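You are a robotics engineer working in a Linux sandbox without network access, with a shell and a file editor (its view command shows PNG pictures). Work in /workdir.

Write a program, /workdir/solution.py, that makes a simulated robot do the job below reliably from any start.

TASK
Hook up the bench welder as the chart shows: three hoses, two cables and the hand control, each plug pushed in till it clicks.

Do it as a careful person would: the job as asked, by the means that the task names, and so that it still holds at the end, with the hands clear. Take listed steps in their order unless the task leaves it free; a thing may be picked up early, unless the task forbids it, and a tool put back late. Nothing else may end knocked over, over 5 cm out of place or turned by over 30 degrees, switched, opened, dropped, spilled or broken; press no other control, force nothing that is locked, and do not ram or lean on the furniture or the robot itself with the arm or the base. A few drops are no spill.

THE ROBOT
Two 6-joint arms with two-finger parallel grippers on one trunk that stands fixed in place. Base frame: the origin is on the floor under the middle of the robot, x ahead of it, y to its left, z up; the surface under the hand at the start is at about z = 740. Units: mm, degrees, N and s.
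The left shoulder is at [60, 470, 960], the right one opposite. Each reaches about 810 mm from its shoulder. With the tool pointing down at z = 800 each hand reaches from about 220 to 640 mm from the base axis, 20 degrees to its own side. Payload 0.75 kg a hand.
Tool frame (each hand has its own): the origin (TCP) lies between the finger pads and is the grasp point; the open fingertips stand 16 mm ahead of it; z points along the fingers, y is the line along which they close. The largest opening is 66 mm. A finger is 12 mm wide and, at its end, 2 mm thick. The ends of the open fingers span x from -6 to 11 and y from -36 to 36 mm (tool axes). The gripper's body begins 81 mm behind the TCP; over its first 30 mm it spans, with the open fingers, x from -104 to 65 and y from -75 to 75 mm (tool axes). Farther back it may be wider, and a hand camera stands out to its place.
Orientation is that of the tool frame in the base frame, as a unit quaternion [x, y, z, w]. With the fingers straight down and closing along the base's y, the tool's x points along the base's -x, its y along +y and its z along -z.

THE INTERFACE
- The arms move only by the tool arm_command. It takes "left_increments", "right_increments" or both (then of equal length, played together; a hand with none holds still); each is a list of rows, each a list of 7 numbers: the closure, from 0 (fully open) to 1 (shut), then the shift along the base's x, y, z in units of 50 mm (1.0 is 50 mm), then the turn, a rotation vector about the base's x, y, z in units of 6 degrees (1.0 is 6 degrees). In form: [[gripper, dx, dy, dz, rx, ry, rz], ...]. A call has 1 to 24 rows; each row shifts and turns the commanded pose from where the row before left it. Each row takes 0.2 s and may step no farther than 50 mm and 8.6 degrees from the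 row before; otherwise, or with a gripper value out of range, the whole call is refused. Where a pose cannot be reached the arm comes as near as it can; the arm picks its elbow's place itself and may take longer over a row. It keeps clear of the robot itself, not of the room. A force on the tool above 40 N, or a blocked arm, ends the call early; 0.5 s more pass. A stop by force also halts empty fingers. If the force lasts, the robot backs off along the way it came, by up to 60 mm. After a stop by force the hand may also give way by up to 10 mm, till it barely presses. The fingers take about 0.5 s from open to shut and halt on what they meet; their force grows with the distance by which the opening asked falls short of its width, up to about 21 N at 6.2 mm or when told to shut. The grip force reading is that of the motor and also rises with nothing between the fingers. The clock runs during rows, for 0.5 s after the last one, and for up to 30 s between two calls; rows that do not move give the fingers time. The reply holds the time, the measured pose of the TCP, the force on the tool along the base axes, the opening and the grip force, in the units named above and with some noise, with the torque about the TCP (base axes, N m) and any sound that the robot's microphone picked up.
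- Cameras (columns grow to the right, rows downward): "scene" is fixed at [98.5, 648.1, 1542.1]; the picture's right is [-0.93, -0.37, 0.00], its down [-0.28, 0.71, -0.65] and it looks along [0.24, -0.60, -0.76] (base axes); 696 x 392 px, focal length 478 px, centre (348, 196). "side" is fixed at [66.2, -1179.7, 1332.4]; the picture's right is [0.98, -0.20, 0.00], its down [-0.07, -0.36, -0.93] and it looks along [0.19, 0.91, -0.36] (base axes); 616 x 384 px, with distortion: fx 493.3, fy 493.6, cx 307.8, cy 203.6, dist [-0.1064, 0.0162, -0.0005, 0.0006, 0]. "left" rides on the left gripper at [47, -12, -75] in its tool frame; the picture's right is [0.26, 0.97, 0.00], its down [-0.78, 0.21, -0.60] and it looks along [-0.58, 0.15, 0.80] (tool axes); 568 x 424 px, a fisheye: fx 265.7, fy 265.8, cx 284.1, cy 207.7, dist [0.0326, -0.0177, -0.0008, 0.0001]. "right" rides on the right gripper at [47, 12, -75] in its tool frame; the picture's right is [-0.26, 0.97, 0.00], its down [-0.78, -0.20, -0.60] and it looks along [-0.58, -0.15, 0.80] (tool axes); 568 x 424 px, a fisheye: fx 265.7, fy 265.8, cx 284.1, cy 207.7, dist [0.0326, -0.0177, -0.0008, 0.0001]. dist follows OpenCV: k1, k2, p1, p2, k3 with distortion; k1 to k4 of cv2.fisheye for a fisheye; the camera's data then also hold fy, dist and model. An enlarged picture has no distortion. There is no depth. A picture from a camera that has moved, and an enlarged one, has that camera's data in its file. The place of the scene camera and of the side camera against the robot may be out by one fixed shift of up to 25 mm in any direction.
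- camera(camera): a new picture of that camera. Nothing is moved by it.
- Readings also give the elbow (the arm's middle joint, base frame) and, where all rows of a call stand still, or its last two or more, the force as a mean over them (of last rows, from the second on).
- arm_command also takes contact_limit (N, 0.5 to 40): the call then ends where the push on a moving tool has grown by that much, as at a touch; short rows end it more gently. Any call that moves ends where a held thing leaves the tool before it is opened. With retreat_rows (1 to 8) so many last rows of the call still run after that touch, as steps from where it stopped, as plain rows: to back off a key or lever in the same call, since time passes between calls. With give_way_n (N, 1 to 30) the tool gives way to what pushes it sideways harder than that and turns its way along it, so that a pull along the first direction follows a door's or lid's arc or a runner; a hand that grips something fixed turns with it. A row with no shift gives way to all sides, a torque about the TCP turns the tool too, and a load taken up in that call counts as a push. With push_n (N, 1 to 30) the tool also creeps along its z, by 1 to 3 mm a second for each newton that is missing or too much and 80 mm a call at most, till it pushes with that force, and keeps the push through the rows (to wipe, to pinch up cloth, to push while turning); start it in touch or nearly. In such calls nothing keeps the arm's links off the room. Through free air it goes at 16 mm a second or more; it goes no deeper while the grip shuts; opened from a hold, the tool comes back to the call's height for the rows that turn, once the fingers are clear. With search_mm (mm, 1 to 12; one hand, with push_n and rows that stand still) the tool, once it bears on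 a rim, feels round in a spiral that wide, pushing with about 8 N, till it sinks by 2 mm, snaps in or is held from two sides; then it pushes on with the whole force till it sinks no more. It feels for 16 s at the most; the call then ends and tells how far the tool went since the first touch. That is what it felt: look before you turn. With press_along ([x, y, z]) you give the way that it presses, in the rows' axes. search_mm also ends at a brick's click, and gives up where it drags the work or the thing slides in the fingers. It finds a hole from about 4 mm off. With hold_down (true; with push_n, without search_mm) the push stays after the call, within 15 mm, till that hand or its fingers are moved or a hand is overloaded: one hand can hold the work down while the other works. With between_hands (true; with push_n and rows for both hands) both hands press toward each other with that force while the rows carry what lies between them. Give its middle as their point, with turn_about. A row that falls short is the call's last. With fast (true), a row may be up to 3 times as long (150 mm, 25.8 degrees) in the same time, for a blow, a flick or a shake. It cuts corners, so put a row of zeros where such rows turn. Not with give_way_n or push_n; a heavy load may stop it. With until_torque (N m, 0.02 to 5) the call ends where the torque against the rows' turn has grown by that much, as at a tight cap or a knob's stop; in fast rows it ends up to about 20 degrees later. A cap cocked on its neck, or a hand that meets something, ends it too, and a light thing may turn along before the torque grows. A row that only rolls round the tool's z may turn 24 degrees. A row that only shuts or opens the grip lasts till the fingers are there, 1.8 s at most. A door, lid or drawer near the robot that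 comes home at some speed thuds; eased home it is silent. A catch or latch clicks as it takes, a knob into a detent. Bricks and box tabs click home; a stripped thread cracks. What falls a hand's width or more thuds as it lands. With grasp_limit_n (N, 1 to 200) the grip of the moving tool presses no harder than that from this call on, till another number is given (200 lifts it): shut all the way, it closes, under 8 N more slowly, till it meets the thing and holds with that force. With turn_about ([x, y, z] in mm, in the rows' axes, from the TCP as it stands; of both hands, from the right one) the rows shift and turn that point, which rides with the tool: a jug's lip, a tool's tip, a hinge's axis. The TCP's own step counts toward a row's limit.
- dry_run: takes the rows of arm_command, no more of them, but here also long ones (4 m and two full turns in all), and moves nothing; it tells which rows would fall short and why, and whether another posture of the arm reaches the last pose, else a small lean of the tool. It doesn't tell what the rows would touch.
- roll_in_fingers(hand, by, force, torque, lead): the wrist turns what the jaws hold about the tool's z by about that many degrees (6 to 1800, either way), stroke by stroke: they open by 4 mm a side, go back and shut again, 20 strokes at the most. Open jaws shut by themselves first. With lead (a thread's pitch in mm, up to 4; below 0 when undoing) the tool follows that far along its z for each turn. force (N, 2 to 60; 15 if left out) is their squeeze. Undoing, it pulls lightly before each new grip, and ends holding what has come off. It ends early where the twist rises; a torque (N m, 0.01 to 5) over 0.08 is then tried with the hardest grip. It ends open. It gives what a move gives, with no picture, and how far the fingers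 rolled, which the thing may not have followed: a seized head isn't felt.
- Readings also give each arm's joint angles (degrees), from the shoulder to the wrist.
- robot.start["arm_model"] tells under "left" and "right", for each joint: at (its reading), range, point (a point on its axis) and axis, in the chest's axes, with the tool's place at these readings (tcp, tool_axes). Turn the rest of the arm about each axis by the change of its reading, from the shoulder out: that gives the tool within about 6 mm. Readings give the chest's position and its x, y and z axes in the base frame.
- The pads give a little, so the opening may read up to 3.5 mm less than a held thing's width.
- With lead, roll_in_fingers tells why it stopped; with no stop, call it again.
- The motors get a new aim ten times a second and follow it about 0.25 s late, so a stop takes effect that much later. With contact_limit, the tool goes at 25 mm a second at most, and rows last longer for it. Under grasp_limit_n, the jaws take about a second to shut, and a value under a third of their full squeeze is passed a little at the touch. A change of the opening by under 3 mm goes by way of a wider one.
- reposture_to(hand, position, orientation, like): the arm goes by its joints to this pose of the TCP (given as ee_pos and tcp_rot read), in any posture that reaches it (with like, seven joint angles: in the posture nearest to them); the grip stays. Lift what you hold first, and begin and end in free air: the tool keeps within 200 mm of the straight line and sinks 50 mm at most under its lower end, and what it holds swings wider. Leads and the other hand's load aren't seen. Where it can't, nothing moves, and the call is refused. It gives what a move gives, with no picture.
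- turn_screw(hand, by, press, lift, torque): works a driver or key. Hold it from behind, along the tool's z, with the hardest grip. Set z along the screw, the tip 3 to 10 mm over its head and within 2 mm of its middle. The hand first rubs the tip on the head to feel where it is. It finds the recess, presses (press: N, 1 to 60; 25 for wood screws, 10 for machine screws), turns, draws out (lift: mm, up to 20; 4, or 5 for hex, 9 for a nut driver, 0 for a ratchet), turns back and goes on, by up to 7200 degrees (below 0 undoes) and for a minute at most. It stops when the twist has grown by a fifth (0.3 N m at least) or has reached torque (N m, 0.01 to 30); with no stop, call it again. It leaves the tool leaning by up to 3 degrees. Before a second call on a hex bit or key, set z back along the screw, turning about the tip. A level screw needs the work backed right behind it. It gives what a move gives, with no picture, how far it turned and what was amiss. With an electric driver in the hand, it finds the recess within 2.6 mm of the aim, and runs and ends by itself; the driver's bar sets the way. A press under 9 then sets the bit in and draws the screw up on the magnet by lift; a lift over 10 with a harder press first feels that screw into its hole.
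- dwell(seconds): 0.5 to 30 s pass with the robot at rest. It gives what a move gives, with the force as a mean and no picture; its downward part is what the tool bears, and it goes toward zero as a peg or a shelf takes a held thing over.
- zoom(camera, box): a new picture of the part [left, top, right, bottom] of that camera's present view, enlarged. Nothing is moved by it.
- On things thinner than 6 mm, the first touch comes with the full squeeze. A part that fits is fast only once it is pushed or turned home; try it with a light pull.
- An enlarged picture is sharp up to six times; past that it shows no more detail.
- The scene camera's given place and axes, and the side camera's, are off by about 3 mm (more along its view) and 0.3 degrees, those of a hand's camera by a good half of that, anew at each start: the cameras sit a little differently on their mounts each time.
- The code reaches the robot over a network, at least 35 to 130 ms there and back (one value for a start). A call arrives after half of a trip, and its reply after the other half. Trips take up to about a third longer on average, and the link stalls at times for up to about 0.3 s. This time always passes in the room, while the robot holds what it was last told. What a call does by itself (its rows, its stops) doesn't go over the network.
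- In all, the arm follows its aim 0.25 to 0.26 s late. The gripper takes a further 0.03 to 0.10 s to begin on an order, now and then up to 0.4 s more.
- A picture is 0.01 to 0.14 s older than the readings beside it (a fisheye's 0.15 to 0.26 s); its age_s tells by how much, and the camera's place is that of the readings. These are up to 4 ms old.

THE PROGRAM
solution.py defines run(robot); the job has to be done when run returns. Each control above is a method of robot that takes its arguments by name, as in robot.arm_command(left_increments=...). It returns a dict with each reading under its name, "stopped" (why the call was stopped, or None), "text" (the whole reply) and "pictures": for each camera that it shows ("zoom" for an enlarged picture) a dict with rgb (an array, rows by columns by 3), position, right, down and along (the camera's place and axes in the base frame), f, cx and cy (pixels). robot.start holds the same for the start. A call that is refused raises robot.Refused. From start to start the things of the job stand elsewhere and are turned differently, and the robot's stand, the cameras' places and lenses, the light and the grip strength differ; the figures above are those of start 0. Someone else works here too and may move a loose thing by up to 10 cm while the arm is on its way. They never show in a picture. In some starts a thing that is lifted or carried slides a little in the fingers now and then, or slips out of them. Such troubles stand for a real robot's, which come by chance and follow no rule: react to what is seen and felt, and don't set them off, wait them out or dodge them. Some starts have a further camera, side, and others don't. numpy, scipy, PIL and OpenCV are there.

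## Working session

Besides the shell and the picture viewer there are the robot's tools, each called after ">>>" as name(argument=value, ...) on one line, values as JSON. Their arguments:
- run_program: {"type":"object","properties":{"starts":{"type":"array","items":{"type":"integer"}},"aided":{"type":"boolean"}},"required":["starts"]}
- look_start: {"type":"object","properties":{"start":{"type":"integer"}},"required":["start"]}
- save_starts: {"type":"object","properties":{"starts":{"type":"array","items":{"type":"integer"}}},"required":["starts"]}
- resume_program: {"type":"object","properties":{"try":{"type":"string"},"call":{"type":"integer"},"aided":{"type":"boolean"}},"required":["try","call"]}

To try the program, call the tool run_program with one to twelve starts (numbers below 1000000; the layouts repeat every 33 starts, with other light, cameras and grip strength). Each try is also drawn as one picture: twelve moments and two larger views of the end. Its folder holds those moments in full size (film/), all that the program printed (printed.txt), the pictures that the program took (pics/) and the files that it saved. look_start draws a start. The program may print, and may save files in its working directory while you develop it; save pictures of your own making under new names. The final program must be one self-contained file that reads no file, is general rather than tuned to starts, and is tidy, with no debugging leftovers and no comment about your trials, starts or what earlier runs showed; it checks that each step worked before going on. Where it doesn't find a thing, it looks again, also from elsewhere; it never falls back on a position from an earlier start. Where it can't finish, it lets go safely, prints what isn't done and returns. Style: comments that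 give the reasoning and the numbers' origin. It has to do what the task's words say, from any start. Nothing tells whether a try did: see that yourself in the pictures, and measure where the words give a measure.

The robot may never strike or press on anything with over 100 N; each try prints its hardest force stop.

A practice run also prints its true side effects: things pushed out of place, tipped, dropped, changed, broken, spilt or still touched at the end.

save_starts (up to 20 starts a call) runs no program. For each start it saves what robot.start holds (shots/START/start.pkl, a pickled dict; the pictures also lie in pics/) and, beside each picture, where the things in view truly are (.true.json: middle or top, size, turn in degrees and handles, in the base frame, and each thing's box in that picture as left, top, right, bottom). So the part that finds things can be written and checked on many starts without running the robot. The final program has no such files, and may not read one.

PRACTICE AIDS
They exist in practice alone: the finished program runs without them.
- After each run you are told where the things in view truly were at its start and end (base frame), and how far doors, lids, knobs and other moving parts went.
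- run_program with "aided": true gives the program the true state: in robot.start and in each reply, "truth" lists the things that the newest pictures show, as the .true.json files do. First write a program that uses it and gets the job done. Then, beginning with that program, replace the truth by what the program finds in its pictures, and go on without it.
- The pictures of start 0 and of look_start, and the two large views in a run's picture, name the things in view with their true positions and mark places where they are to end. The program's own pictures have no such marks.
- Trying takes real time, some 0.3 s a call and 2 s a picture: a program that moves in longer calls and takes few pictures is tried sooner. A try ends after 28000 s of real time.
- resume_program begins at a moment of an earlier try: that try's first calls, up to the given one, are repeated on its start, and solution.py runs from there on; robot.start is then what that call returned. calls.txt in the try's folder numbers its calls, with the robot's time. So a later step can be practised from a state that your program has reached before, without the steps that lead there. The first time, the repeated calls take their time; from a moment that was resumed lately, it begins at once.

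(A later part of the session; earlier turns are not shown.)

```bash
cd /workdir; cat src/a_kin.py src/b_arm.py
```

```text
import copy

import cv2
import numpy as np
from scipy.spatial.transform import Rotation

# ---------------------------------------------------------------------------
# Kinematics.  Lengths (mm) and ranges (degrees) are those of the arm_model.
# ---------------------------------------------------------------------------
HANDS = ('left', 'right')
SENSE = {'left': -1.0, 'right': 1.0}      # the arms' roll joints turn in mirrored senses
SHOULDER = {'left': np.array([60.0, 470.0, 960.0]), 'right': np.array([60.0, -470.0, 960.0])}
UPPER_ARM = np.array([59.5, 0.0, 300.0])
FOREARM = 300.0
WRIST_TO_TCP = 199.7
JOINT_LOW = np.array([-175.0, -104.0, 2.0, -175.0, -105.0, -175.0])
JOINT_HIGH = np.array([175.0, 70.0, 178.0, 175.0, 126.0, 175.0])
FOLDED = 170.0            # with the elbow bent some 3 degrees more, the hand meets its own shoulder
STAND = 282.0, 815.0      # with the TCP nearer and lower than this, the hand's camera meets the robot's stand
UP = np.array([0.0, 0.0, 1.0])


def rot_x(deg):
    c, s = np.cos(np.radians(deg)), np.sin(np.radians(deg))
    return np.array([[1, 0, 0], [0, c, -s], [0, s, c]])


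def rot_y(deg):
    c, s = np.cos(np.radians(deg)), np.sin(np.radians(deg))
    return np.array([[c, 0, s], [0, 1, 0], [-s, 0, c]])


def rot_z(deg):
    c, s = np.cos(np.radians(deg)), np.sin(np.radians(deg))
    return np.array([[c, -s, 0], [s, c, 0], [0, 0, 1]])


def turn(rotvec_deg):
    return cv2.Rodrigues(np.radians(np.asarray(rotvec_deg, float)))[0]


def turn_between(r_from, r_to):
    return Rotation.from_matrix(r_to @ r_from.T).as_rotvec(degrees=True)


def unit(v):
    return v / np.linalg.norm(v, axis=-1, keepdims=True)


def heading(yaw):
    return rot_z(yaw)[:, 0]


def yaw_of(v):
    return np.degrees(np.arctan2(v[1], v[0]))


def tool_axes(yaw, pitch, roll=0.0):
    """Fingers down, then leaned forward by pitch, rolled about the heading, turned by yaw.

    The hand camera then rides on the near side and looks ahead past the fingers."""
    return rot_z(yaw) @ rot_x(roll) @ rot_y(-pitch) @ np.diag([-1.0, 1.0, -1.0])


def forward(hand, q):
    """The TCP's place and axes for six joint angles."""
    s = SENSE[hand]
    r = rot_z(s * q[0]) @ rot_y(q[1])
    p = SHOULDER[hand] + r @ UPPER_ARM
    r = r @ rot_y(q[2])
    p = p + FOREARM * r[:, 2]
    r = r @ rot_z(s * q[3]) @ rot_y(q[4]) @ rot_z(s * q[5])
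    return p + WRIST_TO_TCP * r[:, 2], r


def place_wrist(hand, wrist):
    """The three big joints that bring the wrist's centre to a point (nan out of reach)."""
    w = wrist - SHOULDER[hand]
    out, span = np.hypot(w[0], w[1]), np.linalg.norm(w)
    upper = np.linalg.norm(UPPER_ARM)
    crank = np.degrees(np.arctan2(UPPER_ARM[0], UPPER_ARM[2]))
    if not abs(upper - FOREARM) < span < upper + FOREARM:
        return np.full(3, np.nan)
    elbow = np.degrees(np.arccos((span ** 2 - upper ** 2 - FOREARM ** 2) / (2 * upper * FOREARM)))
    lift = np.degrees(np.arccos((span ** 2 + upper ** 2 - FOREARM ** 2) / (2 * upper * span)))
    return np.array([SENSE[hand] * yaw_of(w), np.degrees(np.arctan2(out, w[2])) - lift - crank, elbow + crank])


def inverse(hand, p, r, bend=-1.0):
    """Joint angles for a pose.  bend is the sign of the wrist's pitch joint: -1 (hand bent up
    from the forearm) covers all the work at the bench within the joints' ranges."""
    s = SENSE[hand]
    big = place_wrist(hand, p - WRIST_TO_TCP * r[:, 2])
    m = (rot_z(s * big[0]) @ rot_y(big[1] + big[2])).T @ r
    wrist = np.degrees([s * np.arctan2(bend * m[1, 2], bend * m[0, 2]), bend * np.arccos(np.clip(m[2, 2], -1, 1)),
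                        s * np.arctan2(bend * m[2, 1], -bend * m[2, 0])])
    return np.r_[big, wrist]


def bring_point(hand, q, point, goal):
    """q with its three big joints changed so that a point of the tool lies at goal."""
    q = np.array(q, float)
    for _ in range(8):
        p, r = forward(hand, q)
        miss = goal - p - r @ point
        if np.linalg.norm(miss) < 0.01:
            break
        columns = []
        for step in 0.01 * np.eye(6)[:3]:
            p2, r2 = forward(hand, q + step)
            columns.append((p2 - p + (r2 - r) @ point) / 0.01)
        q[:3] += np.clip(np.linalg.lstsq(np.array(columns).T, miss, rcond=None)[0], -15, 15)
    return q


def joint_margin(q):
    """Degrees to the nearest end of a joint's range (-inf out of reach)."""
    return np.min(np.minimum(q - JOINT_LOW, JOINT_HIGH - q)) if np.isfinite(q).all() else -np.inf


# ---------------------------------------------------------------------------
# One arm.  Its joints are soft and stick, so each trails its command by
#     lag = sag + (way it last turned) * play.
# Both terms are learnt from every move (a Kalman filter for each joint) and are
# added to the next command.  The readings are the motors': the true angles are
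# the readings plus an offset that the cameras find (see Bench).
# ---------------------------------------------------------------------------
TCP = np.zeros(3)
FULL_OPENING = 66.0
AIM_SCATTER = np.array([0.14, 0.13, 0.12, 0.5, 0.2, 0.5])
GIVE = np.array([0.8, 0.21, 0.2, 0.9, 0.4, 1.0])       # degrees that each joint yields per N m


class Setback(Exception):
    """A step didn't work out; the plug in hand is tried anew."""


class Arm:
    def __init__(self, robot, hand):
        self.robot, self.hand = robot, hand
        self.offset = np.zeros(6)
        self.closure = 0.0
        self.sounds = []
        self.way = np.zeros(6)
        self.lag = np.array([[0.0, 0.17], [-0.7, 0.5], [-0.3, 0.4], [0.0, 0.35], [0.0, 0.25], [0.0, 0.25]])
        self.lag_cov = np.tile(np.diag([0.4 ** 2, 0.08 ** 2]), (6, 1, 1))
        self.read(robot.start)
        self.aim = self.q.copy()
        first = robot.start['pictures'][hand]
        p, r = forward(hand, self.q)
        axes = Rotation.from_matrix(np.c_[first['right'], first['down'], first['along']]).as_matrix()
        self.mount = r.T @ (first['position'] - p), r.T @ axes
        self.mount_error = np.zeros(6)
        self.lens = first['f'], np.array([first['cx'], first['cy']]), np.array(first['rgb'].shape[1::-1])

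    def read(self, reply):
        """Takes the readings; the TCP's place is finer than the rounded angles, so it refines them."""
        hand = self.hand
        angles = np.delete(np.array(reply[hand + '_joint angles'], float), 2)
        self.q = bring_point(hand, angles, TCP, np.array(reply[hand + '_ee_pos'], float))
        self.opening = reply[hand + '_opening']
        self.force = np.array(reply.get(hand + '_mean force', reply[hand + '_contact_force']))
        self.stopped = bool(reply['stopped']) or any('out of reach' in key for key in reply)      # either ends a call
        if reply.get('heard'):
            self.sounds.append(str(reply['heard']))

    def pose(self):
        """The TCP's true place and axes, as well as they are known."""
        return forward(self.hand, self.q + self.offset)

    def where(self, point=TCP):
        p, r = self.pose()
        return p + r @ point

    def camera(self, q):
        """The true place and axes of the hand's camera at the readings q."""
        p, r = forward(self.hand, q + self.offset)
        return p + r @ (self.mount[0] + self.mount_error[:3]), r @ turn(self.mount_error[3:]) @ self.mount[1]

    def fingers(self):
        """The corners of the two wedge-shaped fingers, first the one on the camera's side."""
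        p, r = self.pose()
        wedge = np.array([(x, y + self.opening / 2 + 0.5, z) for xs, ys, z in
                          (((-6, 10.5), (0, 3), 16), ((-12, 18), (2, 28), -45)) for x in xs for y in ys])
        return [p + wedge * [1, side * SENSE[self.hand], 1] @ r.T for side in (1, -1)]

    def picture(self, points, masked=2):
        """An enlarged picture that takes in the given points, as far as they lie within 42 degrees of its axis."""
        place, axes = self.camera(self.q)
        f, centre, size = self.lens
        c = (points - place) @ axes
        pixels = f * np.arctan2(np.hypot(c[:, 0], c[:, 1]), c[:, 2])[:, None] * unit(c[:, :2])
        pixels = np.clip(centre + np.clip(pixels, -195, 195), 0, size)
        low = np.minimum(pixels.min(0), size - 100)
        box = [int(v) for v in (*low, *np.maximum(pixels.max(0), low + 100))]
        view = View(self.robot.zoom(camera=self.hand, box=box)['pictures']['zoom'], place, axes)
        for finger in self.fingers()[:masked]:
            view.cover(finger)
        dev_picture(self, view)  #DEV
        return view

    def play_rows(self, aims, still):
        """Commands a series of joint angles, one row each, and then holds the last for so many rows."""
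        aims = list(aims) + [aims[-1]] * still
        while aims:
            rows, (p0, r0) = [], forward(self.hand, self.aim)
            for p, r in (forward(self.hand, aim) for aim in aims[:24]):
                rows.append([self.closure, *map(float, (p - p0) / 50), *map(float, turn_between(r0, r) / 6)])
                p0, r0 = p, r
            self.read(self.robot.arm_command(**{self.hand + '_increments': rows}))
            if self.stopped:
                # The command is now about the measured pose; what it is off by is learnt as part of the sag.
                self.aim = self.q.copy()
                self.lag_cov[:, 0, 0] += 0.4 ** 2
                raise Setback('the arm was stopped')
            self.aim, aims = aims[:24][-1], aims[24:]

    def aim_for(self, goal, start):
        """The command that brings the joints from start to goal."""
        change = goal - start
        # A joint with next to nothing to do is parked inside its play, where it sticks.
        self.way = np.where(np.abs(change) > 0.4 * AIM_SCATTER, np.sign(change), 0.0)
        return goal + self.lag[:, 0] + self.way * self.lag[:, 1]

    def follow(self, path, speed=10.0, still=1, free=True):
        """Goes through a list of joint readings at speed mm a row; free says that nothing will be touched."""
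        if not np.isfinite(path).all():
            raise Setback('the place is out of reach')
        start, aims = self.q.copy(), [self.aim]
        for last, goal in zip([start] + path, path):
            aims += self.line(aims[-1], self.aim_for(goal, last), speed)
        self.play_rows(aims[1:], still)
        if free:
            self.learn(np.abs(self.q - start).max())

    def relax(self):
        """Stays where it is, but stops pressing."""
        self.follow([self.q], 25.0, free=False)

    def press(self, goal, point, forces):
        """Goes for the readings goal and, at a point of the tool, pushes with each of the forces in turn.

        The waist is four times as soft as the elbow, so merely aiming too deep would push askew
        and jam a pin.  Instead each joint's aim leads by what it yields under its share of the force."""
        places = np.array([[p + r @ point for p, r in (forward(self.hand, goal + self.offset + k * step) for k in (0, 1))]
                           for step in 0.01 * np.eye(6)])
        levers = (places[:, 1] - places[:, 0]) / 1000 / np.radians(0.01)
        unloaded, aims = self.aim_for(goal, self.q), [self.aim]
        for force in forces:
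            aims += self.line(aims[-1], unloaded + GIVE * (levers @ force), 12.0)
        self.play_rows(aims[1:], 2)

    def line(self, q0, q1, speed):
        """Rows from q0 to q1: the wrist's joints turn evenly, which is safe near its singularity."""
        (p0, r0), (p1, r1) = forward(self.hand, q0), forward(self.hand, q1)
        count = int(max(np.linalg.norm(p1 - p0) / speed, np.linalg.norm(turn_between(r0, r1)) / 6,
                        np.abs(q1 - q0).max() / 10)) + 1
        while True:
            aims = [bring_point(self.hand, q0 + t * (q1 - q0), TCP, p0 + t * (p1 - p0))
                    for t in np.arange(1, count) / count] + [q1]
            aims = [self.clear_of_body(aim) for aim in aims]
            axes = [r0] + [forward(self.hand, q)[1] for q in aims]
            if max(np.linalg.norm(turn_between(a, b)) for a, b in zip(axes, axes[1:])) < 8 or count > 99:
                return aims
            count += 1 + count // 4

    def clear_of_body(self, q):
        """The nearest aim that the robot will follow: it cuts a call short where the arm would meet its own body."""
        x, y, z = forward(self.hand, q)[0]
        nearest = STAND[0] - max(0, z - STAND[1])
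        q = bring_point(self.hand, q, TCP, np.array([max(x, nearest), y, z]))
        q[2] = min(q[2], FOLDED)
        return q

    def learn(self, travel):
        self.lag_cov[:, 0, 0] += (0.01 * travel) ** 2 + 0.01 ** 2      # the sag changes with the posture
        self.lag_cov[:, 1, 1] += (0.002 * travel) ** 2
        for i in np.flatnonzero(self.way * (np.abs(self.aim - self.q) < 3)):
            h = np.array([1.0, self.way[i]])
            gain = self.lag_cov[i] @ h / (h @ self.lag_cov[i] @ h + AIM_SCATTER[i] ** 2)
            self.lag[i] += gain * (self.aim[i] - self.q[i] - h @ self.lag[i])
            self.lag_cov[i] -= np.outer(gain, h @ self.lag_cov[i])
        self.lag[:, 1] = np.clip(self.lag[:, 1], 0.1, 1.2)

    def joints_for(self, goal, axes, point=TCP):
        """The readings at which a point of the tool truly lies at goal."""
        return inverse(self.hand, goal - axes @ point, axes) - self.offset

    def nudge(self, goal, axes, speed=10.0, free=True):
        self.follow([self.joints_for(goal, axes)], speed, free=free)

    def grip(self, opening):
        self.closure = float(np.clip(1 - opening / FULL_OPENING, 0, 1))
        self.play_rows([self.aim], 3)

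    def reposture(self, q):
        """To the readings q by the robot's own joint move, which also makes the commanded pose known."""
        p, r = forward(self.hand, q)
        like = [float(a) for a in np.insert(q, 2, 0.0)]
        self.read(self.robot.reposture_to(hand=self.hand, position=p.tolist(), like=like,
                                          orientation=Rotation.from_matrix(r).as_quat().tolist()))
        self.aim = self.q.copy() if self.stopped else q.copy()
```

```bash
cd /workdir; cat src/c_view.py src/d_ring.py src/e_bench.py
```

```text
# ---------------------------------------------------------------------------
# Pictures.  Only enlarged ones are used: they are free of distortion.
# ---------------------------------------------------------------------------
SCATTER = np.vstack([np.zeros(5), np.random.default_rng(0).normal(size=(1200, 5))])     # trial changes of a pose


class View:
    """A picture and the place and axes (right, down, along) of the camera that took it."""

    def __init__(self, picture, place, axes):
        self.rgb = np.asarray(picture['rgb'], np.float32)
        self.smooth = cv2.GaussianBlur(self.rgb, (0, 0), 0.7)
        self.f = picture['f']
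        self.centre = np.array([picture['cx'], picture['cy']]) - 0.5      # as array indices
        self.place, self.axes = place, axes
        self.covered = np.zeros(self.rgb.shape[:2], np.uint8)
        self.tints = None
        self._slopes = {}

    def within(self, origin, axes):
        """The same picture, with places counted in another frame."""
        view = copy.copy(self)
        view.place, view.axes = (self.place - origin) @ axes, axes.T @ self.axes
        return view

    def cover(self, points):
        """Masks what lies behind the convex body that has these corners."""
        hull = cv2.convexHull(np.int32(self.project(points).clip(-9999, 9999)))
        cv2.fillConvexPoly(self.covered, hull, 1)
        cv2.polylines(self.covered, [hull], True, 1, 5)

    def project(self, points):
        c = (points - self.place) @ self.axes
        return self.centre + self.f * c[..., :2] / np.maximum(c[..., 2:], 1e-3)

    def rays(self, pixels):
        """Directions in the camera's own axes."""
        return np.concatenate([(pixels - self.centre) / self.f, np.ones(pixels.shape[:-1] + (1,))], -1)

    def shows(self, pixels, margin=2):
        size = np.array(self.rgb.shape[1::-1])
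        return ((pixels >= margin) & (pixels <= size - 1 - margin)).all(-1) & (sample(self.covered, pixels) == 0)

    def slopes(self, blur):
        """The gradients of the colours' logarithms, so that edges count alike in shade and light."""
        if blur not in self._slopes:
            smooth = np.log(cv2.GaussianBlur(self.rgb, (0, 0), blur) + 14.0)
            self._slopes[blur] = [cv2.Scharr(smooth, -1, *d) * (2.5 * blur / 32) for d in ((1, 0), (0, 1))]
        return self._slopes[blur]

    def contrast(self, pixels, normals, blur):
        """The strength of an edge across each normal, less what runs the other way."""
        gx, gy = (sample(g, pixels) for g in self.slopes(blur))
        across = np.linalg.norm(gx * normals[..., :1] + gy * normals[..., 1:], axis=-1)
        along = np.linalg.norm(gy * normals[..., :1] - gx * normals[..., 1:], axis=-1)
        return np.maximum(across - along, 0)


def sample(image, pixels):
    """Interpolated values at any array of pixel places."""
    flat = np.clip(pixels.reshape(-1, 2), -9, 9999).astype(np.float32)
    padded = np.concatenate([flat, np.zeros((-len(flat) % 512, 2), np.float32)]).reshape(-1, 512, 2)
    values = cv2.remap(image, padded, None, cv2.INTER_LINEAR, borderMode=cv2.BORDER_REPLICATE)
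    return values.reshape((-1,) + image.shape[2:])[:len(flat)].reshape(pixels.shape[:-1] + image.shape[2:])


def seek_edges(view, pixels, normals, reach, blur):
    """For each pixel, the distance along its normal to the likeliest edge, and that edge's strength."""
    steps = np.linspace(-reach, reach, 25)
    strength = view.contrast(pixels[:, None] + steps[:, None] * normals[:, None], normals[:, None], blur)
    peak = np.zeros_like(strength, bool)
    peak[:, 1:-1] = (strength[:, 1:-1] >= strength[:, :-2]) & (strength[:, 1:-1] > strength[:, 2:])
    best = np.argmax(peak * np.sqrt(strength) * np.exp(-(steps / reach) ** 2), 1).clip(1, len(steps) - 2)
    rows = np.arange(len(pixels))
    before, at, after = (strength[rows, best + k] for k in (-1, 0, 1))
    shift = np.clip(0.5 * (after - before) / np.maximum(2 * at - before - after, 1e-6), -1, 1)
    return steps[best] + shift * (steps[1] - steps[0]), at * peak[rows, best] * view.shows(pixels)



# ---------------------------------------------------------------------------
# A socket is a black hole in a coloured ring on a white, upright panel.
# Each point of the ring's rim gives a plane through the camera that touches the
# ring; these planes are linear in the ring's middle.
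# ---------------------------------------------------------------------------
RING = 17.0               # outer radius
TABLE = 740.0
SOCKET_HEIGHT = TABLE + 55.0


def circle(count):
    a = np.linspace(0, 2 * np.pi, count, endpoint=False)
    return np.c_[np.cos(a), np.sin(a)]


def ellipse_points(ellipse, count):
    """Points of an OpenCV ellipse and its outward normals."""
    middle, size, angle = ellipse
    axes = rot_z(angle)[:2, :2].T
    return middle + circle(count) * size / 2 @ axes, unit(circle(count) / size @ axes)


def off_ellipse(ellipse, pixels):
    middle, size, angle = ellipse
    return (np.linalg.norm((pixels - middle) @ rot_z(angle)[:2, :2] / size * 2, axis=1) - 1) * np.mean(size) / 2


def rim_steps(view, pixels, normals, level):
    """How clearly each pixel lies on a step from the ring's colour (2.5 px in) to a white above level (2.5 px out)."""
    inner, outer = (sample(view.smooth, pixels + k * normals) for k in (-2.5, 2.5))
    white = outer.min(-1) > np.maximum(0.7 * outer.max(-1), level)
    return np.clip(1 - inner.min(-1) / (outer.min(-1) + 1), 0, 0.4) * white * view.shows(pixels)


def seek_rim(view, pixels, normals, level, reach):
    """The rim's pixels near those given (the steepest rise towards white), and which of them are clear."""
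    steps = np.arange(-reach - 1, reach + 1.1, 0.25)
    whiteness = sample(view.smooth, pixels[:, None] + steps[:, None] * normals[:, None]).min(-1)
    rise = whiteness[:, 4:] - whiteness[:, :-4]
    steps = steps[2:-2]
    weight = np.maximum(rise - 0.6 * rise.max(1, keepdims=True), 0)
    weight *= np.abs(steps - steps[rise.argmax(1), None]) < 2
    found = pixels + (weight @ steps / (weight.sum(1) + 1e-9))[:, None] * normals
    inside = (rise.argmax(1) > 0) & (rise.argmax(1) < len(steps) - 1)
    return found, inside & (rim_steps(view, found, normals, level) > 0.15)


def touching_planes(view, pixels, normals):
    """The planes' normals in the camera's axes, pointing away from the ring."""
    return unit(np.c_[normals, -(normals * view.rays(pixels)[:, :2]).sum(1)])


def plane_gaps(planes, middle, facing):
    """By how many mm a ring juts through each plane (all in the camera's axes)."""
    return planes @ middle + RING * np.sqrt(1 - (planes @ facing) ** 2)


class Ring:
    """A ring as one picture shows it."""

    def __init__(self, view, planes, colour, hole):
        self.planes, self.colour = planes, colour
        facing = heading(0) @ view.axes              # the panels face the robot within about 10 degrees
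        middle = np.linalg.lstsq(planes, -plane_gaps(planes, np.zeros(3), facing), rcond=None)[0]
        self.middle = middle
        self.pixels_per_mm = view.f / np.linalg.norm(middle)
        if colour.min() > 0.62 * colour.max():
            self.kind = 'wide' if hole > 0.315 else 'grey'      # holes of 0.345 and 0.287 of the ring's width
        else:
            self.kind = ('red', 'green', 'blue')[colour.argmax()]
        self.socket = None


def find_rings(view):
    """The empty sockets of which at least 60 % of the rim show."""
    value = view.smooth.max(2)
    dark = np.uint8(value < 0.42 * cv2.morphologyEx(value, cv2.MORPH_CLOSE, np.ones((71, 71), np.uint8)))
    rings = []
    for contour in cv2.findContours(dark, cv2.RETR_LIST, cv2.CHAIN_APPROX_NONE)[0]:
        if not 12 <= len(contour) <= 260:
            continue
        middle, size, angle = hole = cv2.fitEllipse(contour)
        if not 3 < min(size) <= max(size) < 2 * min(size) or not view.shows(np.array(middle)):
            continue
        if np.abs(off_ellipse(hole, contour[:, 0])).max() > 0.9 + 0.04 * size[0] or not dark[int(middle[1]), int(middle[0])]:
            continue
        size = np.add(size, 1.0)                     # the contour runs through the last dark pixels
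        colour = np.median(sample(view.smooth, ellipse_points((middle, 2 * size, angle), 36)[0]), 0)
        # A small hole's shape says little about the ring's, so several squeezes are tried with each size.
        squeezed = [np.sqrt(size.prod()) * np.array([k, 1 / k]) for k in np.linspace(0.75, 1.0, 8)]
        trials = [(middle, s * k, angle) for s in squeezed for k in np.geomspace(2.4, 6.2, 28)]
        pixels, normals = (np.array(a) for a in zip(*(ellipse_points(e, 24) for e in trials)))
        ellipse = trials[rim_steps(view, pixels, normals, 0.8 * colour.max()).mean(1).argmax()]
        for reach, slack in ((3 + 0.05 * max(ellipse[1]), 2.0), (3.0, 0.8), (1.5, 0.5)):
            pixels, normals = ellipse_points(ellipse, 72)
            pixels, clear = seek_rim(view, pixels, normals, 0.8 * colour.max(), reach)
            good = clear
            for tolerance in (3 * slack, slack):
                if good.sum() >= 30:
                    ellipse = cv2.fitEllipse(np.float32(pixels[good]))
                    good = clear & (np.abs(off_ellipse(ellipse, pixels)) < tolerance)
            if good.sum() < 30:
                break
        width = np.sqrt(np.prod(ellipse[1]))
        if good.sum() >= 44 and np.linalg.norm(np.subtract(ellipse[0], middle)) < 0.04 * width:
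            planes = touching_planes(view, pixels[good], normals[good])
            rings.append(Ring(view, planes, colour, np.sqrt(size.prod()) / width))
    return rings


def fit_ring(view, middle, inward, spread):
    """The middle of a partly hidden ring near the given one, and the share of its rim that was found.

    spread is the doubt about its place: inward, sideways and up."""
    axes = np.array([inward, np.cross(UP, inward), UP])
    spread, spokes = np.asarray(spread, float), circle(120) @ axes[1:]
    pixels = view.project(middle + RING * spokes)
    normals = unit(np.roll(pixels, 1, 0) - np.roll(pixels, -1, 0))[:, ::-1] * [1, -1]
    normals *= np.sign(normals[0] @ (pixels[0] - view.project(middle)))
    level = 0.55 * np.percentile(sample(view.smooth, view.project(middle + 1.3 * RING * spokes)).min(-1), 92)
    change = np.zeros(3)
    for share in (1.0, 0.4, 0.15):
        trials = change + share * spread * SCATTER[:, :3]
        steps = rim_steps(view, view.project((middle + trials @ axes)[:, None] + RING * spokes), normals, level)
        change = trials[np.argmax(steps.mean(1) - 0.001 * ((trials / spread) ** 2).sum(1))]
    for reach in (4.0, 2.5, 2.0):
        pixels, clear = seek_rim(view, view.project(middle + change @ axes + RING * spokes), normals, level, reach)
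        planes = touching_planes(view, pixels[clear], normals[clear])
        slopes = planes @ view.axes.T @ axes.T
        gaps = plane_gaps(planes, (middle - view.place) @ view.axes, inward @ view.axes)
        for _ in range(4):
            weight = 0.5 / (0.08 ** 2 + (gaps + slopes @ change) ** 2)       # a rim is found within 0.08 mm
            change = -np.linalg.solve(slopes.T * weight @ slopes + np.diag(spread ** -2.0), slopes.T * weight @ gaps)
    return middle + change @ axes, np.sum(np.abs(gaps + slopes @ change) < 0.15) / len(spokes)


# ---------------------------------------------------------------------------
# The bench: where the four units stand.  The rings also serve to calibrate the
# arms, so the units' poses, the joints' offsets and the cameras' mounts are
# fitted together to all the rings seen so far.
# ---------------------------------------------------------------------------
# Each unit's width with its feet, the spacing of its sockets, and those from left to right as its panel names them.
UNITS = {
    'water cooler': (156.0, 62.0, [('RETURN', 'red'), ('SUPPLY', 'blue')]),
    'torch block': (290.0, 60.0, [('COLD', 'blue'), ('HOT', 'red'), ('POWER', 'grey'), ('GAS', 'green')]),
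    'welder': (236.0, 58.0, [('GAS', 'green'), ('MINUS', 'grey'), ('REMOTE', 'wide'), ('PLUS', 'grey')]),
    'earth block': (130.0, 0.0, [('WORK', 'grey')]),
}
OFFSET_SD = np.array([1.5, 1.5, 1.5, 2.0, 2.0, 4.0])       # the readings are out by 2 to 6 degrees in all
MOUNT_SD = np.array([1.7, 1.7, 1.7, 0.2, 0.2, 0.2])        # a good half of 3 mm and 0.3 degrees
SLACK_SD = np.full(6, 0.15)                                # the part of the offsets that changes with the posture


class Unit:
    def __init__(self, name, width, spacing, sockets):
        self.name, self.width, self.spacing = name, width, spacing
        self.pose = None                                   # x, y of the middle of its sockets, and yaw
        self.sockets = [Socket(self, label, kind, ((len(sockets) - 1) / 2 - k) * spacing)
                        for k, (label, kind) in enumerate(sockets)]


class Socket:
    def __init__(self, owner, label, kind, shift):
        self.unit, self.label, self.kind, self.shift = owner, label, kind, shift

    def __str__(self):
        return f"the {self.unit.name}'s {self.label} socket"

    @property
    def inward(self):
        return heading(self.unit.pose[2])

    @property
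    def place(self):
        x, y, yaw = self.unit.pose
        return np.array([x, y, SOCKET_HEIGHT]) + self.shift * heading(yaw + 90)


class Sighting:
    """The rings of one picture."""

    def __init__(self, arm, rings):
        self.arm, self.q, self.rings = arm, arm.q.copy(), rings
        self.slack = np.zeros(6)

    def place_of(self, ring):
        place, axes = self.arm.camera(self.q + self.slack)
        return place + axes @ ring.middle

    def misfit(self):
        """The rims' errors in units of their scatter."""
        place, axes = self.arm.camera(self.q + self.slack)
        errors = []
        for ring in self.rings:
            if ring.socket:
                gaps = plane_gaps(ring.planes, (ring.socket.place - place) @ axes, ring.socket.inward @ axes)
                # Blur widens or narrows a whole rim alike, so its mean gap counts for little.
                errors.append((gaps - 0.9 * gaps.mean()) * ring.pixels_per_mm / 0.3)
        return np.concatenate(errors)


class Bench:
    def __init__(self, arms):
        self.arms = arms
        self.units = {name: Unit(name, *row) for name, row in UNITS.items()}
        self.sightings = []

    def socket(self, name, label):
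        return next(socket for socket in self.units[name].sockets if socket.label == label)

    def sockets(self):
        """The sockets whose places are known."""
        return [socket for u in self.units.values() if u.pose is not None for socket in u.sockets]

    def clearance(self, points):
        """How far each point lies in front of the units or beside them, seen from above."""
        gaps = [np.maximum(-c[:, 0], np.abs(c[:, 1]) - u.width / 2) for u in self.units.values() if u.pose is not None
                for c in [(points - u.pose * [1, 1, 0]) @ rot_z(u.pose[2])]]
        return np.min(gaps, 0) if gaps else np.full(len(points), np.inf)

    def note(self, arm, view):
        """Adds the rings that a picture shows."""
        sighting = Sighting(arm, find_rings(view))
        sighting.rings = [r for r in sighting.rings if abs(sighting.place_of(r)[2] - SOCKET_HEIGHT) < 45]
        self.sightings.append(sighting)
        self.name_pairs(sighting)
        self.adjust()
        if self.name_singles():
            self.adjust()

    def name_pairs(self, sighting):
        """Two rings side by side tell which they are: no pair of kinds occurs twice."""
        rings = sorted(sighting.rings, key=lambda ring: -sighting.place_of(ring)[1])
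        for left, right in zip(rings, rings[1:]):
            gap = sighting.place_of(left) - sighting.place_of(right)
            for u in self.units.values():
                for a, b in zip(u.sockets, u.sockets[1:]):
                    if (a.kind, b.kind) == (left.kind, right.kind) and abs(gap[1] - u.spacing) < 9 and abs(gap[0]) < 35:
                        left.socket, right.socket = a, b
                        if u.pose is None:
                            u.pose = sighting.place_of(left) * [1, 1, 0] - [0, a.shift, 0]

    def name_singles(self):
        """Names lone rings by the units already placed; the lone grey one right of the welder is WORK."""
        welder, earth = self.units['welder'], self.units['earth block']
        named = False
        for sighting in self.sightings:
            for ring in (r for r in sighting.rings if not r.socket):
                place = sighting.place_of(ring)
                if earth.pose is None and welder.pose is not None and ring.kind == 'grey':
                    if place[1] < welder.sockets[-1].place[1] - 50:
                        earth.pose = place * [1, 1, 0]
                for socket in self.sockets():
                    if socket.kind == ring.kind and np.linalg.norm((socket.place - place) * [0.5, 1, 0.5]) < 20:
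                        ring.socket, named = socket, True
        return named

    def adjust(self):
        """Gauss-Newton steps on all the unknowns, which are changed in place."""
        sightings = [s for s in self.sightings if any(ring.socket for ring in s.rings)]
        blocks = [(a.offset, OFFSET_SD) for a in self.arms] + [(a.mount_error, MOUNT_SD) for a in self.arms]
        blocks += [(u.pose, np.array([1e4, 1e4, 15.0])) for u in self.units.values() if u.pose is not None]
        blocks += [(s.slack, SLACK_SD) for s in sightings]
        ends = np.cumsum([len(values) for values, _ in blocks])
        index = {id(values): np.arange(end - len(values), end) for (values, _), end in zip(blocks, ends)}
        prior = np.concatenate([sd ** -2.0 for _, sd in blocks])
        for _ in range(8):
            normal, pull = np.diag(prior), -prior * np.concatenate([values for values, _ in blocks])
            for s in sightings:
                used = [s.arm.offset, s.arm.mount_error, s.slack]
                used += [u.pose for u in {ring.socket.unit for ring in s.rings if ring.socket}]
                misfit, rows = s.misfit(), []
                for values in used:
                    for k in range(len(values)):
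                        values[k] += 1e-3
                        rows.append((s.misfit() - misfit) / 1e-3)
                        values[k] -= 1e-3
                rows, at = np.array(rows), np.concatenate([index[id(values)] for values in used])
                normal[np.ix_(at, at)] += rows @ rows.T
                pull[at] -= rows @ misfit
            step = np.linalg.solve(normal, pull)
            for values, _ in blocks:
                values += step[index[id(values)]]
            if np.abs(step).max() < 0.3:
                break
```

```bash
cd /workdir; cat src/f_plug.py src/g_find.py src/h_hold.py
```

```text
# ---------------------------------------------------------------------------
# A plug is a solid of revolution.  Its pose is the middle of its body's front
# face and the axis towards the pin's tip.
# ---------------------------------------------------------------------------
class Shape:
    def __init__(self, pin, pin_radius, body, radius, sleeve_radii, lead_radius, sleeve=9.0, bevel=1.5, nose=1.2):
        self.pin, self.pin_radius, self.body, self.radius = pin, pin_radius, body, radius
        end = -body - sleeve
        self.tail = -end                      # from the body's front to where the lead begins
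        self.profile = np.array([
            (pin, pin_radius - nose), (pin - nose, pin_radius), (0, pin_radius), (0, radius),
            (bevel - body, radius), (-body, radius - bevel), (-body, sleeve_radii[0]),
            (end, sleeve_radii[1]), (end, lead_radius), (end - 60, lead_radius + 2)])

    def outline(self, eye):
        """Points of the edges that show from eye (in the plug's axes, x to the tip), and their tangents."""
        points, tangents = [], []
        for s, r in self.profile[:-2]:
            a = np.linspace(0, 2 * np.pi, int(6 * r) + 8, endpoint=False)
            points.append(np.c_[np.full_like(a, s), r * np.cos(a), r * np.sin(a)])
            tangents.append(np.c_[0 * a, -np.sin(a), np.cos(a)])
        for k in (1, 3, 6):                   # the flanks of the pin, the body and the sleeve
            (s0, r0), (s1, r1) = self.profile[k:k + 2]
            slope = (r1 - r0) / (s1 - s0)
            grazing = (r0 + slope * (eye[0] - s0)) / np.hypot(eye[1], eye[2])
            t = np.linspace(0.1, 0.9, int((s0 - s1) / 1.5))[:, None]
            for side in (-1, 1) if abs(grazing) < 1 else ():
                a = np.arctan2(eye[2], eye[1]) + side * np.arccos(grazing)
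                p0, p1 = (np.array([s, r * np.cos(a), r * np.sin(a)]) for s, r in self.profile[k:k + 2])
                points.append(p0 + t * (p1 - p0))
                tangents.append(np.tile(unit(p1 - p0), (len(t), 1)))
        points, tangents = np.concatenate(points), np.concatenate(tangents)
        ray = points[:, None] + np.linspace(0.6, 70, 90)[:, None] * unit(eye - points)[:, None]
        solid = np.interp(-ray[..., 0], -self.profile[:, 0] + 1e-6 * np.arange(10), self.profile[:, 1], 0, 0)
        seen = (np.hypot(ray[..., 1], ray[..., 2]) > solid - 0.03).all(1)
        return points[seen], tangents[seen]


def plug_axes(axis):
    side = unit(np.cross(UP, axis))
    return np.c_[axis, side, np.cross(axis, side)]


def moved(front, axis, change, pivot):
    """The pose after a change (along, sideways, up in mm; yaw, pitch in degrees) about a point of the axis."""
    axes = plug_axes(axis)
    change = np.asarray(change, float)
    new_axis = unit(axis + np.tan(np.radians(change[..., 3:5])) @ axes[:, 1:].T)
    return front + pivot * axis + change[..., :3] @ axes.T - pivot * new_axis, new_axis


def drawn(view, points, front, axis):
    """The pixels of points given in the plug's axes, for one pose or an array of them."""
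    side = unit(np.cross(UP, axis))
    axes = np.stack([axis, side, np.cross(axis, side)], -2)
    return view.project(front[..., None, :] + points @ axes)


def normals_of(view, points, tangents, front, axis):
    pixels = drawn(view, points, front, axis)
    along = unit(drawn(view, points + 0.1 * tangents, front, axis) - pixels)
    return pixels, along[:, ::-1] * [1, -1]


def fit_plug(view, shape, front, axis, spread):
    """The pose near the given one whose outline the picture's edges bear out best.

    spread is the doubt about each of the five changes of `moved`.
    Returns the pose and the share of the outline that has an edge."""
    pivot = -shape.body / 2
    scale = view.f / np.linalg.norm(front + pivot * axis - view.place)       # pixels per mm
    spread = np.asarray(spread, float)
    change = np.zeros(5)

    def outline():
        pose = moved(front, axis, change, pivot)
        points, tangents = shape.outline((view.place - pose[0]) @ plug_axes(pose[1]))
        pixels, normals = normals_of(view, points, tangents, *pose)
        keep = view.shows(pixels)
        keep |= keep.sum() < 10
        return points[keep], pixels[keep], normals[keep]

    # First a scatter of trial poses that narrows round the best, on edges that get sharper with it.
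    for share in (1.0, 0.5, 0.3, 0.15):
        points, _, normals = outline()
        trials = change + share * spread * SCATTER
        blur = float(np.clip(round(0.3 * share * scale * spread[:3].max()), 1, 6))
        contrast = view.contrast(drawn(view, points, *moved(front, axis, trials, pivot)), normals, blur)
        change = trials[np.argmax(np.minimum(contrast, 0.3).mean(1) - 0.001 * ((trials / spread) ** 2).sum(1))]
    # Then least squares on the nearest edges.  A dozen facets stand in for each circle: 0.1 mm of scatter.
    noise = 0.4 + 0.1 * scale
    for reach in noise * np.array([5, 4, 3, 2.5, 2.5]):
        points, pixels, normals = outline()
        gaps, strength = seek_edges(view, pixels, normals, reach, 1.0)
        steps = drawn(view, points, *moved(front, axis, change + 0.01 * np.eye(5), pivot))
        slopes = ((steps - pixels) * normals).sum(-1).T / 0.01
        step = np.zeros(5)
        for _ in range(4):
            # Neighbouring points err alike, so each counts for a quarter.
            weight = 0.25 * np.minimum(strength / 0.12, 1) ** 2 / (noise ** 2 + (gaps - slopes @ step) ** 2)
            step = np.linalg.solve(slopes.T * weight @ slopes + np.diag(spread ** -2.0),
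                                   slopes.T * weight @ gaps - change / spread ** 2)
        change = change + step
    support = np.mean((strength > 0.05) & (np.abs(gaps - slopes @ step) < 1.3 * noise))
    return (*moved(front, axis, change, pivot), support)


def fit_lying(view, shape, front, axis, enough):
    """fit_plug for a plug on the table.  Seen from behind, its flanks fit at many places along it, and it may
    rest on another lead: so the fit begins anew, shifted or tipped, till its support is enough."""
    best = front, axis, 0.0
    for along, tilt in ((0, 0), (-6, 0), (6, 0), (-3, -9), (-3, 9)):
        start = moved(front, axis, [along, 0, abs(tilt) / 3, 0, tilt], -shape.body / 2)
        best = max(best, fit_plug(view, shape, *start, [3, 2, 2.5, 3.5, 2.5]), key=lambda fit: fit[2])
        if best[2] > enough:
            break
    return best


# ---------------------------------------------------------------------------
# Finding plugs on the table.  A tint is (red over green, blue over green,
# brightness), in logarithms and against the table's, which takes out the light.
# ---------------------------------------------------------------------------
TINTS = {'red': (0.9, 0.15, -0.1), 'blue': (-0.46, 0.74, 0.0), 'green': (-0.68, -0.26, -0.1),
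         'yellow': (0.1, -0.86, 0.15), 'black': (-0.07, 0.2, -0.55), 'grey': (-0.11, 0.23, 0.25),
         'brass': (0.11, -0.44, -0.1)}
# The plugs' sizes as close pictures give them; the body's radius is the mean one of its twelve facets.
WATER_PLUG = Shape(pin=16, pin_radius=3.5, body=32, radius=7.87, sleeve_radii=(4.8, 4.1), lead_radius=3.0)
CABLE_PLUG = Shape(pin=18, pin_radius=4.5, body=42, radius=10.82, sleeve_radii=(6.6, 4.3), lead_radius=3.5)
SHAPES = {'red': WATER_PLUG, 'blue': WATER_PLUG, 'black': CABLE_PLUG, 'yellow': CABLE_PLUG,
          'green': Shape(pin=16, pin_radius=2.75, body=30, radius=7.37, sleeve_radii=(4.5, 4.0), lead_radius=3.0),
          'grey': Shape(pin=12, pin_radius=5.5, body=30, radius=8.85, sleeve_radii=(5.4, 3.6), lead_radius=2.5)}


def tints_of(view):
    red, green, blue = np.moveaxis(np.log(view.smooth + 14.0), -1, 0)
    tints = np.dstack([red - green, blue - green, (red + green + blue) / 3])
    tints[..., :2] -= np.median(tints[:len(tints) // 2, :, :2], (0, 1))     # the upper half is mostly table
    bare = np.float32(np.linalg.norm(tints[..., :2], axis=-1) < 0.08) + 1e-4
    # The hand shades the table unevenly, so brightness is taken against the bare table close by.
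    tints[..., 2] -= cv2.GaussianBlur(bare * tints[..., 2], (0, 0), 25) / cv2.GaussianBlur(bare, (0, 0), 25)
    return tints


def likeness(view, colour):
    """How like a colour each pixel is, from 0 to 1."""
    if view.tints is None:
        view.tints = tints_of(view)
    tint = np.array(TINTS[colour])
    width = 0.02 + 0.36 * np.linalg.norm(tint[:2])
    widths = (width, width, 0.35 if colour in ('black', 'grey') else 0.7)
    return np.float32(np.exp(-0.5 * (((view.tints - tint) / widths) ** 2).sum(-1))) * (view.covered == 0)


def patches_of(view, colour, height, step):
    """The points of a level grid at which a picture shows a colour."""
    grid = np.mgrid[-350:350:step, -350:350:step].reshape(2, -1).T + view.place[:2]
    points = np.c_[grid, np.full(len(grid), height)]
    pixels = view.project(points)
    return points[view.shows(pixels, 8) & (sample(likeness(view, colour), pixels) > 0.4)]


def find_plugs(view, colour, allowed, dip=0.0):
    """The poses (front, axis) and scores of the plugs of a colour that lie where allowed(points) holds.

    With a dip (degrees) they stand on their pin's tip, as when another lead holds theirs up."""
    shape = SHAPES[colour]
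    body, pin, sleeve = (likeness(view, c) for c in (colour, 'grey' if colour == 'grey' else 'brass', 'black'))
    half = shape.body / 2
    height = max(shape.radius, shape.pin_radius + (half + shape.pin) * np.sin(np.radians(dip)))
    middles = patches_of(view, colour, TABLE + height, 2.5)
    middles = middles[allowed(middles)][:, None]
    if not len(middles):
        return []
    axes, scores = [(rot_z(yaw) @ rot_y(dip))[:, 0] for yaw in np.arange(-180, 180, 7.5)], []
    for axis in axes:
        ray = unit(middles - view.place)
        across = unit(np.cross(axis, ray))
        # The body's ends hide so much of the pin or the sleeve beyond them.
        lean = ray @ axis / np.linalg.norm(np.cross(axis, ray), axis=-1)

        def mean(image, alongs, sides, shift=0.0):
            s, t = (a.reshape(-1, 1) for a in np.meshgrid(alongs, sides))
            return sample(image, view.project(middles + (s + np.reshape(shift, (-1, 1, 1))) * axis + t * across)).mean(1)

        hidden = np.clip(shape.radius * lean, 0, shape.pin - 1)
        scores.append(mean(body, np.linspace(-0.6, 0.9, 5) * half, np.array([-0.65, 0.65]) * shape.radius)
                      - mean(body, np.linspace(-0.8, 0.8, 4) * half, np.array([-1.4, 1.4]) * shape.radius)
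                      + 0.4 * mean(pin, half + shape.pin * np.array([0.4, 0.6]), [0], 0.5 * hidden)
                      - 0.4 * mean(body, [half + 3], np.array([-0.9, 0.9]) * shape.radius, 0.5 * hidden)
                      + 0.3 * mean(sleeve, [-half - 3, -half - 6], [-2, 2]))
    scores, found = np.array(scores), []
    while scores.max() > 0.75:
        k, i = np.unravel_index(scores.argmax(), scores.shape)
        found.append((middles[i, 0] + half * axes[k], axes[k], scores[k, i]))
        scores[:, np.linalg.norm(middles - middles[i], axis=-1)[:, 0] < shape.body] = 0
    return found


def plugs_in(view, colour, allowed, dips=(0, 13, 26)):
    """The plugs that a picture shows by both their colours and their outline: (front, axis, merit).

    The merit is positive where the two together leave no doubt."""
    shape, finds = SHAPES[colour], []
    for dip in dips:
        for front, axis, score in find_plugs(view, colour, allowed, dip)[:4]:
            if any(merit > 0.15 and np.linalg.norm(known - front) < shape.body for known, _, merit in finds):
                continue
            needed = max(0.4, 1.5 - score) + (0.12 if dip else 0)
            front, axis, support = fit_lying(view, shape, front, axis, min(needed, 0.6))
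            # Any blot may pass for a plug seen end on.  So a doubtful one must be seen 12 degrees aslant, with its lead.
            aslant = np.linalg.norm(np.cross(axis, unit(front - view.place))) > 0.21
            pixels = view.project(front - np.outer([0, shape.tail + 5, shape.tail + 10, shape.tail + 15], axis))
            has_lead = view.shows(pixels).all() and sample(likeness(view, colour), pixels[1:]).mean() > 0.35
            dev_plug(view, shape, front, axis, support)  #DEV
            trace('   plug', colour, dip, front, yaw_of(axis), np.degrees(axis[2]), 'score', score, 'support', support, 'merit %.2f' % (support - needed), 'lead' * int(has_lead), 'aslant' * int(aslant))  #DEV
            if (support > needed and not dip) or (support > 0.45 and aslant and has_lead):
                finds.append((front, axis, support - needed))
    return distinct(finds, shape)


def distinct(finds, shape):
    """The best find of each plug, by merit."""
    kept = []
    for find in sorted(finds, key=lambda find: -find[2]):
        if all(np.linalg.norm(find[0] - known[0]) > shape.body + 5 for known in kept):
            kept.append(find)
    return kept


def crossings(view, top, under):
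    """The points of the table where a lead of one colour lies over a lead of another:
    there the upper colour shows, and the lower one on both sides of it."""
    points = patches_of(view, top, TABLE + 7, 1.5)
    if not len(points):
        return points
    # The leads are 7 mm thick at most, so 8 to 14 mm to either side lies beyond the upper one.
    steps = np.array([[reach * heading(yaw) for reach in (8, 11, 14)] for yaw in range(0, 180, 10)])
    lower = likeness(view, under)
    sides = [sample(lower, view.project(points[:, None, None] + side * steps)).mean(-1) for side in (1, -1)]
    return points[np.minimum(*sides).max(1) > 0.45]


def clutter(views, own, points):
    """How likely it is that a lead of another colour than own lies at each point; a little where no picture tells."""
    found = np.full(points.shape[:-1], -1.0)
    for view in views:
        others, pixels = np.max([likeness(view, c) for c in SHAPES if c != own], 0), view.project(points)
        found = np.maximum(found, np.where(view.shows(pixels), sample(others, pixels) > 0.4, -1))
    return np.where(found < 0, 0.015, found)


# ---------------------------------------------------------------------------
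# A plug in the hand, and bringing it home.
# ---------------------------------------------------------------------------
# The fingers lean 42 degrees: with less the gripper's body meets a tall panel, with more the camera meets the table.
PITCH = 42.0
LEVEL = tool_axes(0, PITCH)
FINGER_DROP = 20.0        # the fingertips' lowest corner under the TCP at that lean
FINGER_REACH = 15.5       # and their foremost corner ahead of it
ENTERED = 4.3             # a pin that is caught on the hole's edge reads up to 3.3 mm deep


def box_round(middle, half):
    return middle + np.array([(i, j, k) for i in (-1, 0, 1) for j in (-1, 0, 1) for k in (-1, 1)]) * half


class Hold:
    """A plug in the fingers.  Its pose is counted in the hand's level frame: the TCP, with the axes
    that are the base's when the tool has the axes LEVEL."""

    def __init__(self, arm, shape, front, axis):
        self.arm, self.shape = arm, shape
        origin, axes = self.frame()
        # Shutting the fingers centres the plug between them and lines it up with them.
        self.front, self.axis = (front - origin) @ axes * [1, 0, 1], unit(axis @ axes * [1, 0, 1])

    def frame(self):
        p, r = self.arm.pose()
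        return p, r @ LEVEL.T

    @property
    def tip(self):
        """The pin's tip in the tool's axes."""
        return (self.front + self.shape.pin * self.axis) @ LEVEL

    def feel(self):
        if abs(self.arm.opening - 2 * self.shape.radius + 1.0) > 2.0:       # the pads give by about 1 mm
            raise Setback('the fingers do not hold the plug')

    def axes_for(self, socket, roll):
        """The tool's axes that point the plug into a socket."""
        return plug_axes(socket.inward) @ rot_x(roll) @ plug_axes(self.axis).T @ LEVEL

    def measure(self, ring, spread):
        """Fits the plug's pose to a new picture, which is returned with the plug and the fingers masked."""
        self.feel()
        origin, axes = self.frame()
        body = origin + axes @ (self.front - 0.7 * self.shape.body * self.axis)
        view = self.arm.picture(np.vstack([box_round(body, [4, 19, 19]), box_round(ring, [1, 20, 22])]), masked=1)
        # The second, wider search is for a plug that has slid or tipped in the fingers.
        near, far = (fit_plug(view.within(origin, axes), self.shape, self.front, self.axis, doubt)
                     for doubt in (spread, [6, 1, 4, 1, 10]))
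        trace('   fits', near[0], near[1] * 57.3, near[2], far[0], far[1] * 57.3, far[2])  #DEV
        self.front, self.axis, support = far if far[2] > near[2] + 0.06 else near
        dev_plug(view.within(origin, axes), self.shape, self.front, self.axis, support)  #DEV
        # Tipped by over 9 degrees, or held too near its front, it would bring the hand against the panel.
        if support < 0.42 or abs(self.axis[2]) > 0.16 or self.front[0] < FINGER_REACH + 1:
            raise Setback('the plug lies badly in the fingers')
        rims = [(s, *(r * c)) for s, r in self.shape.profile[:6] for c in circle(16)]
        view.cover(origin + (self.front + rims @ plug_axes(self.axis).T) @ axes.T)
        view.cover(self.arm.fingers()[1])
        return view


class Entry:
    """The way of a held plug into its socket.  Places are those of the pin's tip, counted from the
    middle of the hole: inward, sideways and up."""

    def __init__(self, hold, socket, roll):
        self.hold, self.arm, self.socket, self.roll = hold, hold.arm, socket, roll
        self.hole, self.axes = socket.place, plug_axes(socket.inward)

    def joints(self, *place):
        return self.arm.joints_for(self.hole + self.axes @ place, self.hold.axes_for(self.socket, self.roll), self.hold.tip)

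    def tip(self):
        return (self.arm.where(self.hold.tip) - self.hole) @ self.axes

    def press(self, place, force, wiggle=0.0):
        """Pushes with a force; a wiggle of so many N goes once round it to free a pin that has caught."""
        round_it = [force + wiggle * np.r_[0, c] for c in circle(12)] if wiggle else []
        self.arm.press(self.joints(*place), self.hold.tip, [self.axes @ f for f in [force, *round_it, force]])
        self.hold.feel()

    def sight(self, plug_doubt, ring_doubt):
        """Measures the plug and the ring in one picture, so that the camera's own errors cancel."""
        view = self.hold.measure(self.hole, plug_doubt)
        hole, rim = fit_ring(view, self.hole, self.socket.inward, ring_doubt)
        dev_ring(view, hole, self.socket.inward, rim)  #DEV
        trace('   ring', (hole - self.socket.place) @ self.axes, rim, 'tip', self.tip())  #DEV
        if rim > 0.12:
            self.hole = hole
        return rim > 0.12

    def enter(self):
        """Sets the pin into the hole, which takes it from 1.5 mm off."""
        arm = self.arm
        for tried, off in enumerate([(0, 0), (0, 0), (0, 0.8), (0, -0.8), (0.8, 0), (-0.8, 0)]):
            # From 20 mm out all joints go on one way, which takes up their play and tells their lag.
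            arm.follow([self.joints(-20, 0, 0)], free=not tried)
            arm.follow([self.joints(-11, 0, 0)], still=2)
            self.sight([0.7, 0.4, 0.7, 0.7, 1.5], [0.5, 1, 1])
            for depth in (-7, -3.5):
                arm.follow([self.joints(depth, *off)])
            near = self.tip()  #DEV
            for force, wiggle in ((4, 0), (5, 3)):
                self.press((4, *off), np.array([force, 0, 0]), wiggle)
                trace('enter', tried, wiggle, near, self.tip(), arm.force @ self.axes)  #DEV
                if self.tip()[0] > ENTERED:
                    return
                if self.tip()[0] < 1.5:           # flat on the ring: more force would only tip the plug
                    break
        raise Setback('the pin does not find the hole')

    def push(self):
        """Pushes ever harder till the latch clicks.  It takes some 12 N; the fingers slide at about 25."""
        arm, sideways = self.arm, np.zeros(2)
        arm.sounds.clear()
        for force in (4, 9, 14, 18, 21, 24):
            depth, *off = self.tip()
            sideways -= 3.0 * (off - np.clip(off, -0.8, 0.8))       # 3 N for each mm that the hand strays beyond the pin's play
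            self.press((min(depth + 3, self.hold.shape.pin), 0, 0), np.r_[force, sideways], 4.0 * (force > 20))
            trace('push', force, sideways, self.tip() - [self.hold.shape.pin, 0, 0], arm.force @ self.axes, arm.sounds)  #DEV
            if arm.sounds:
                break
        arm.relax()
        return any('snap' in sound for sound in arm.sounds)
```

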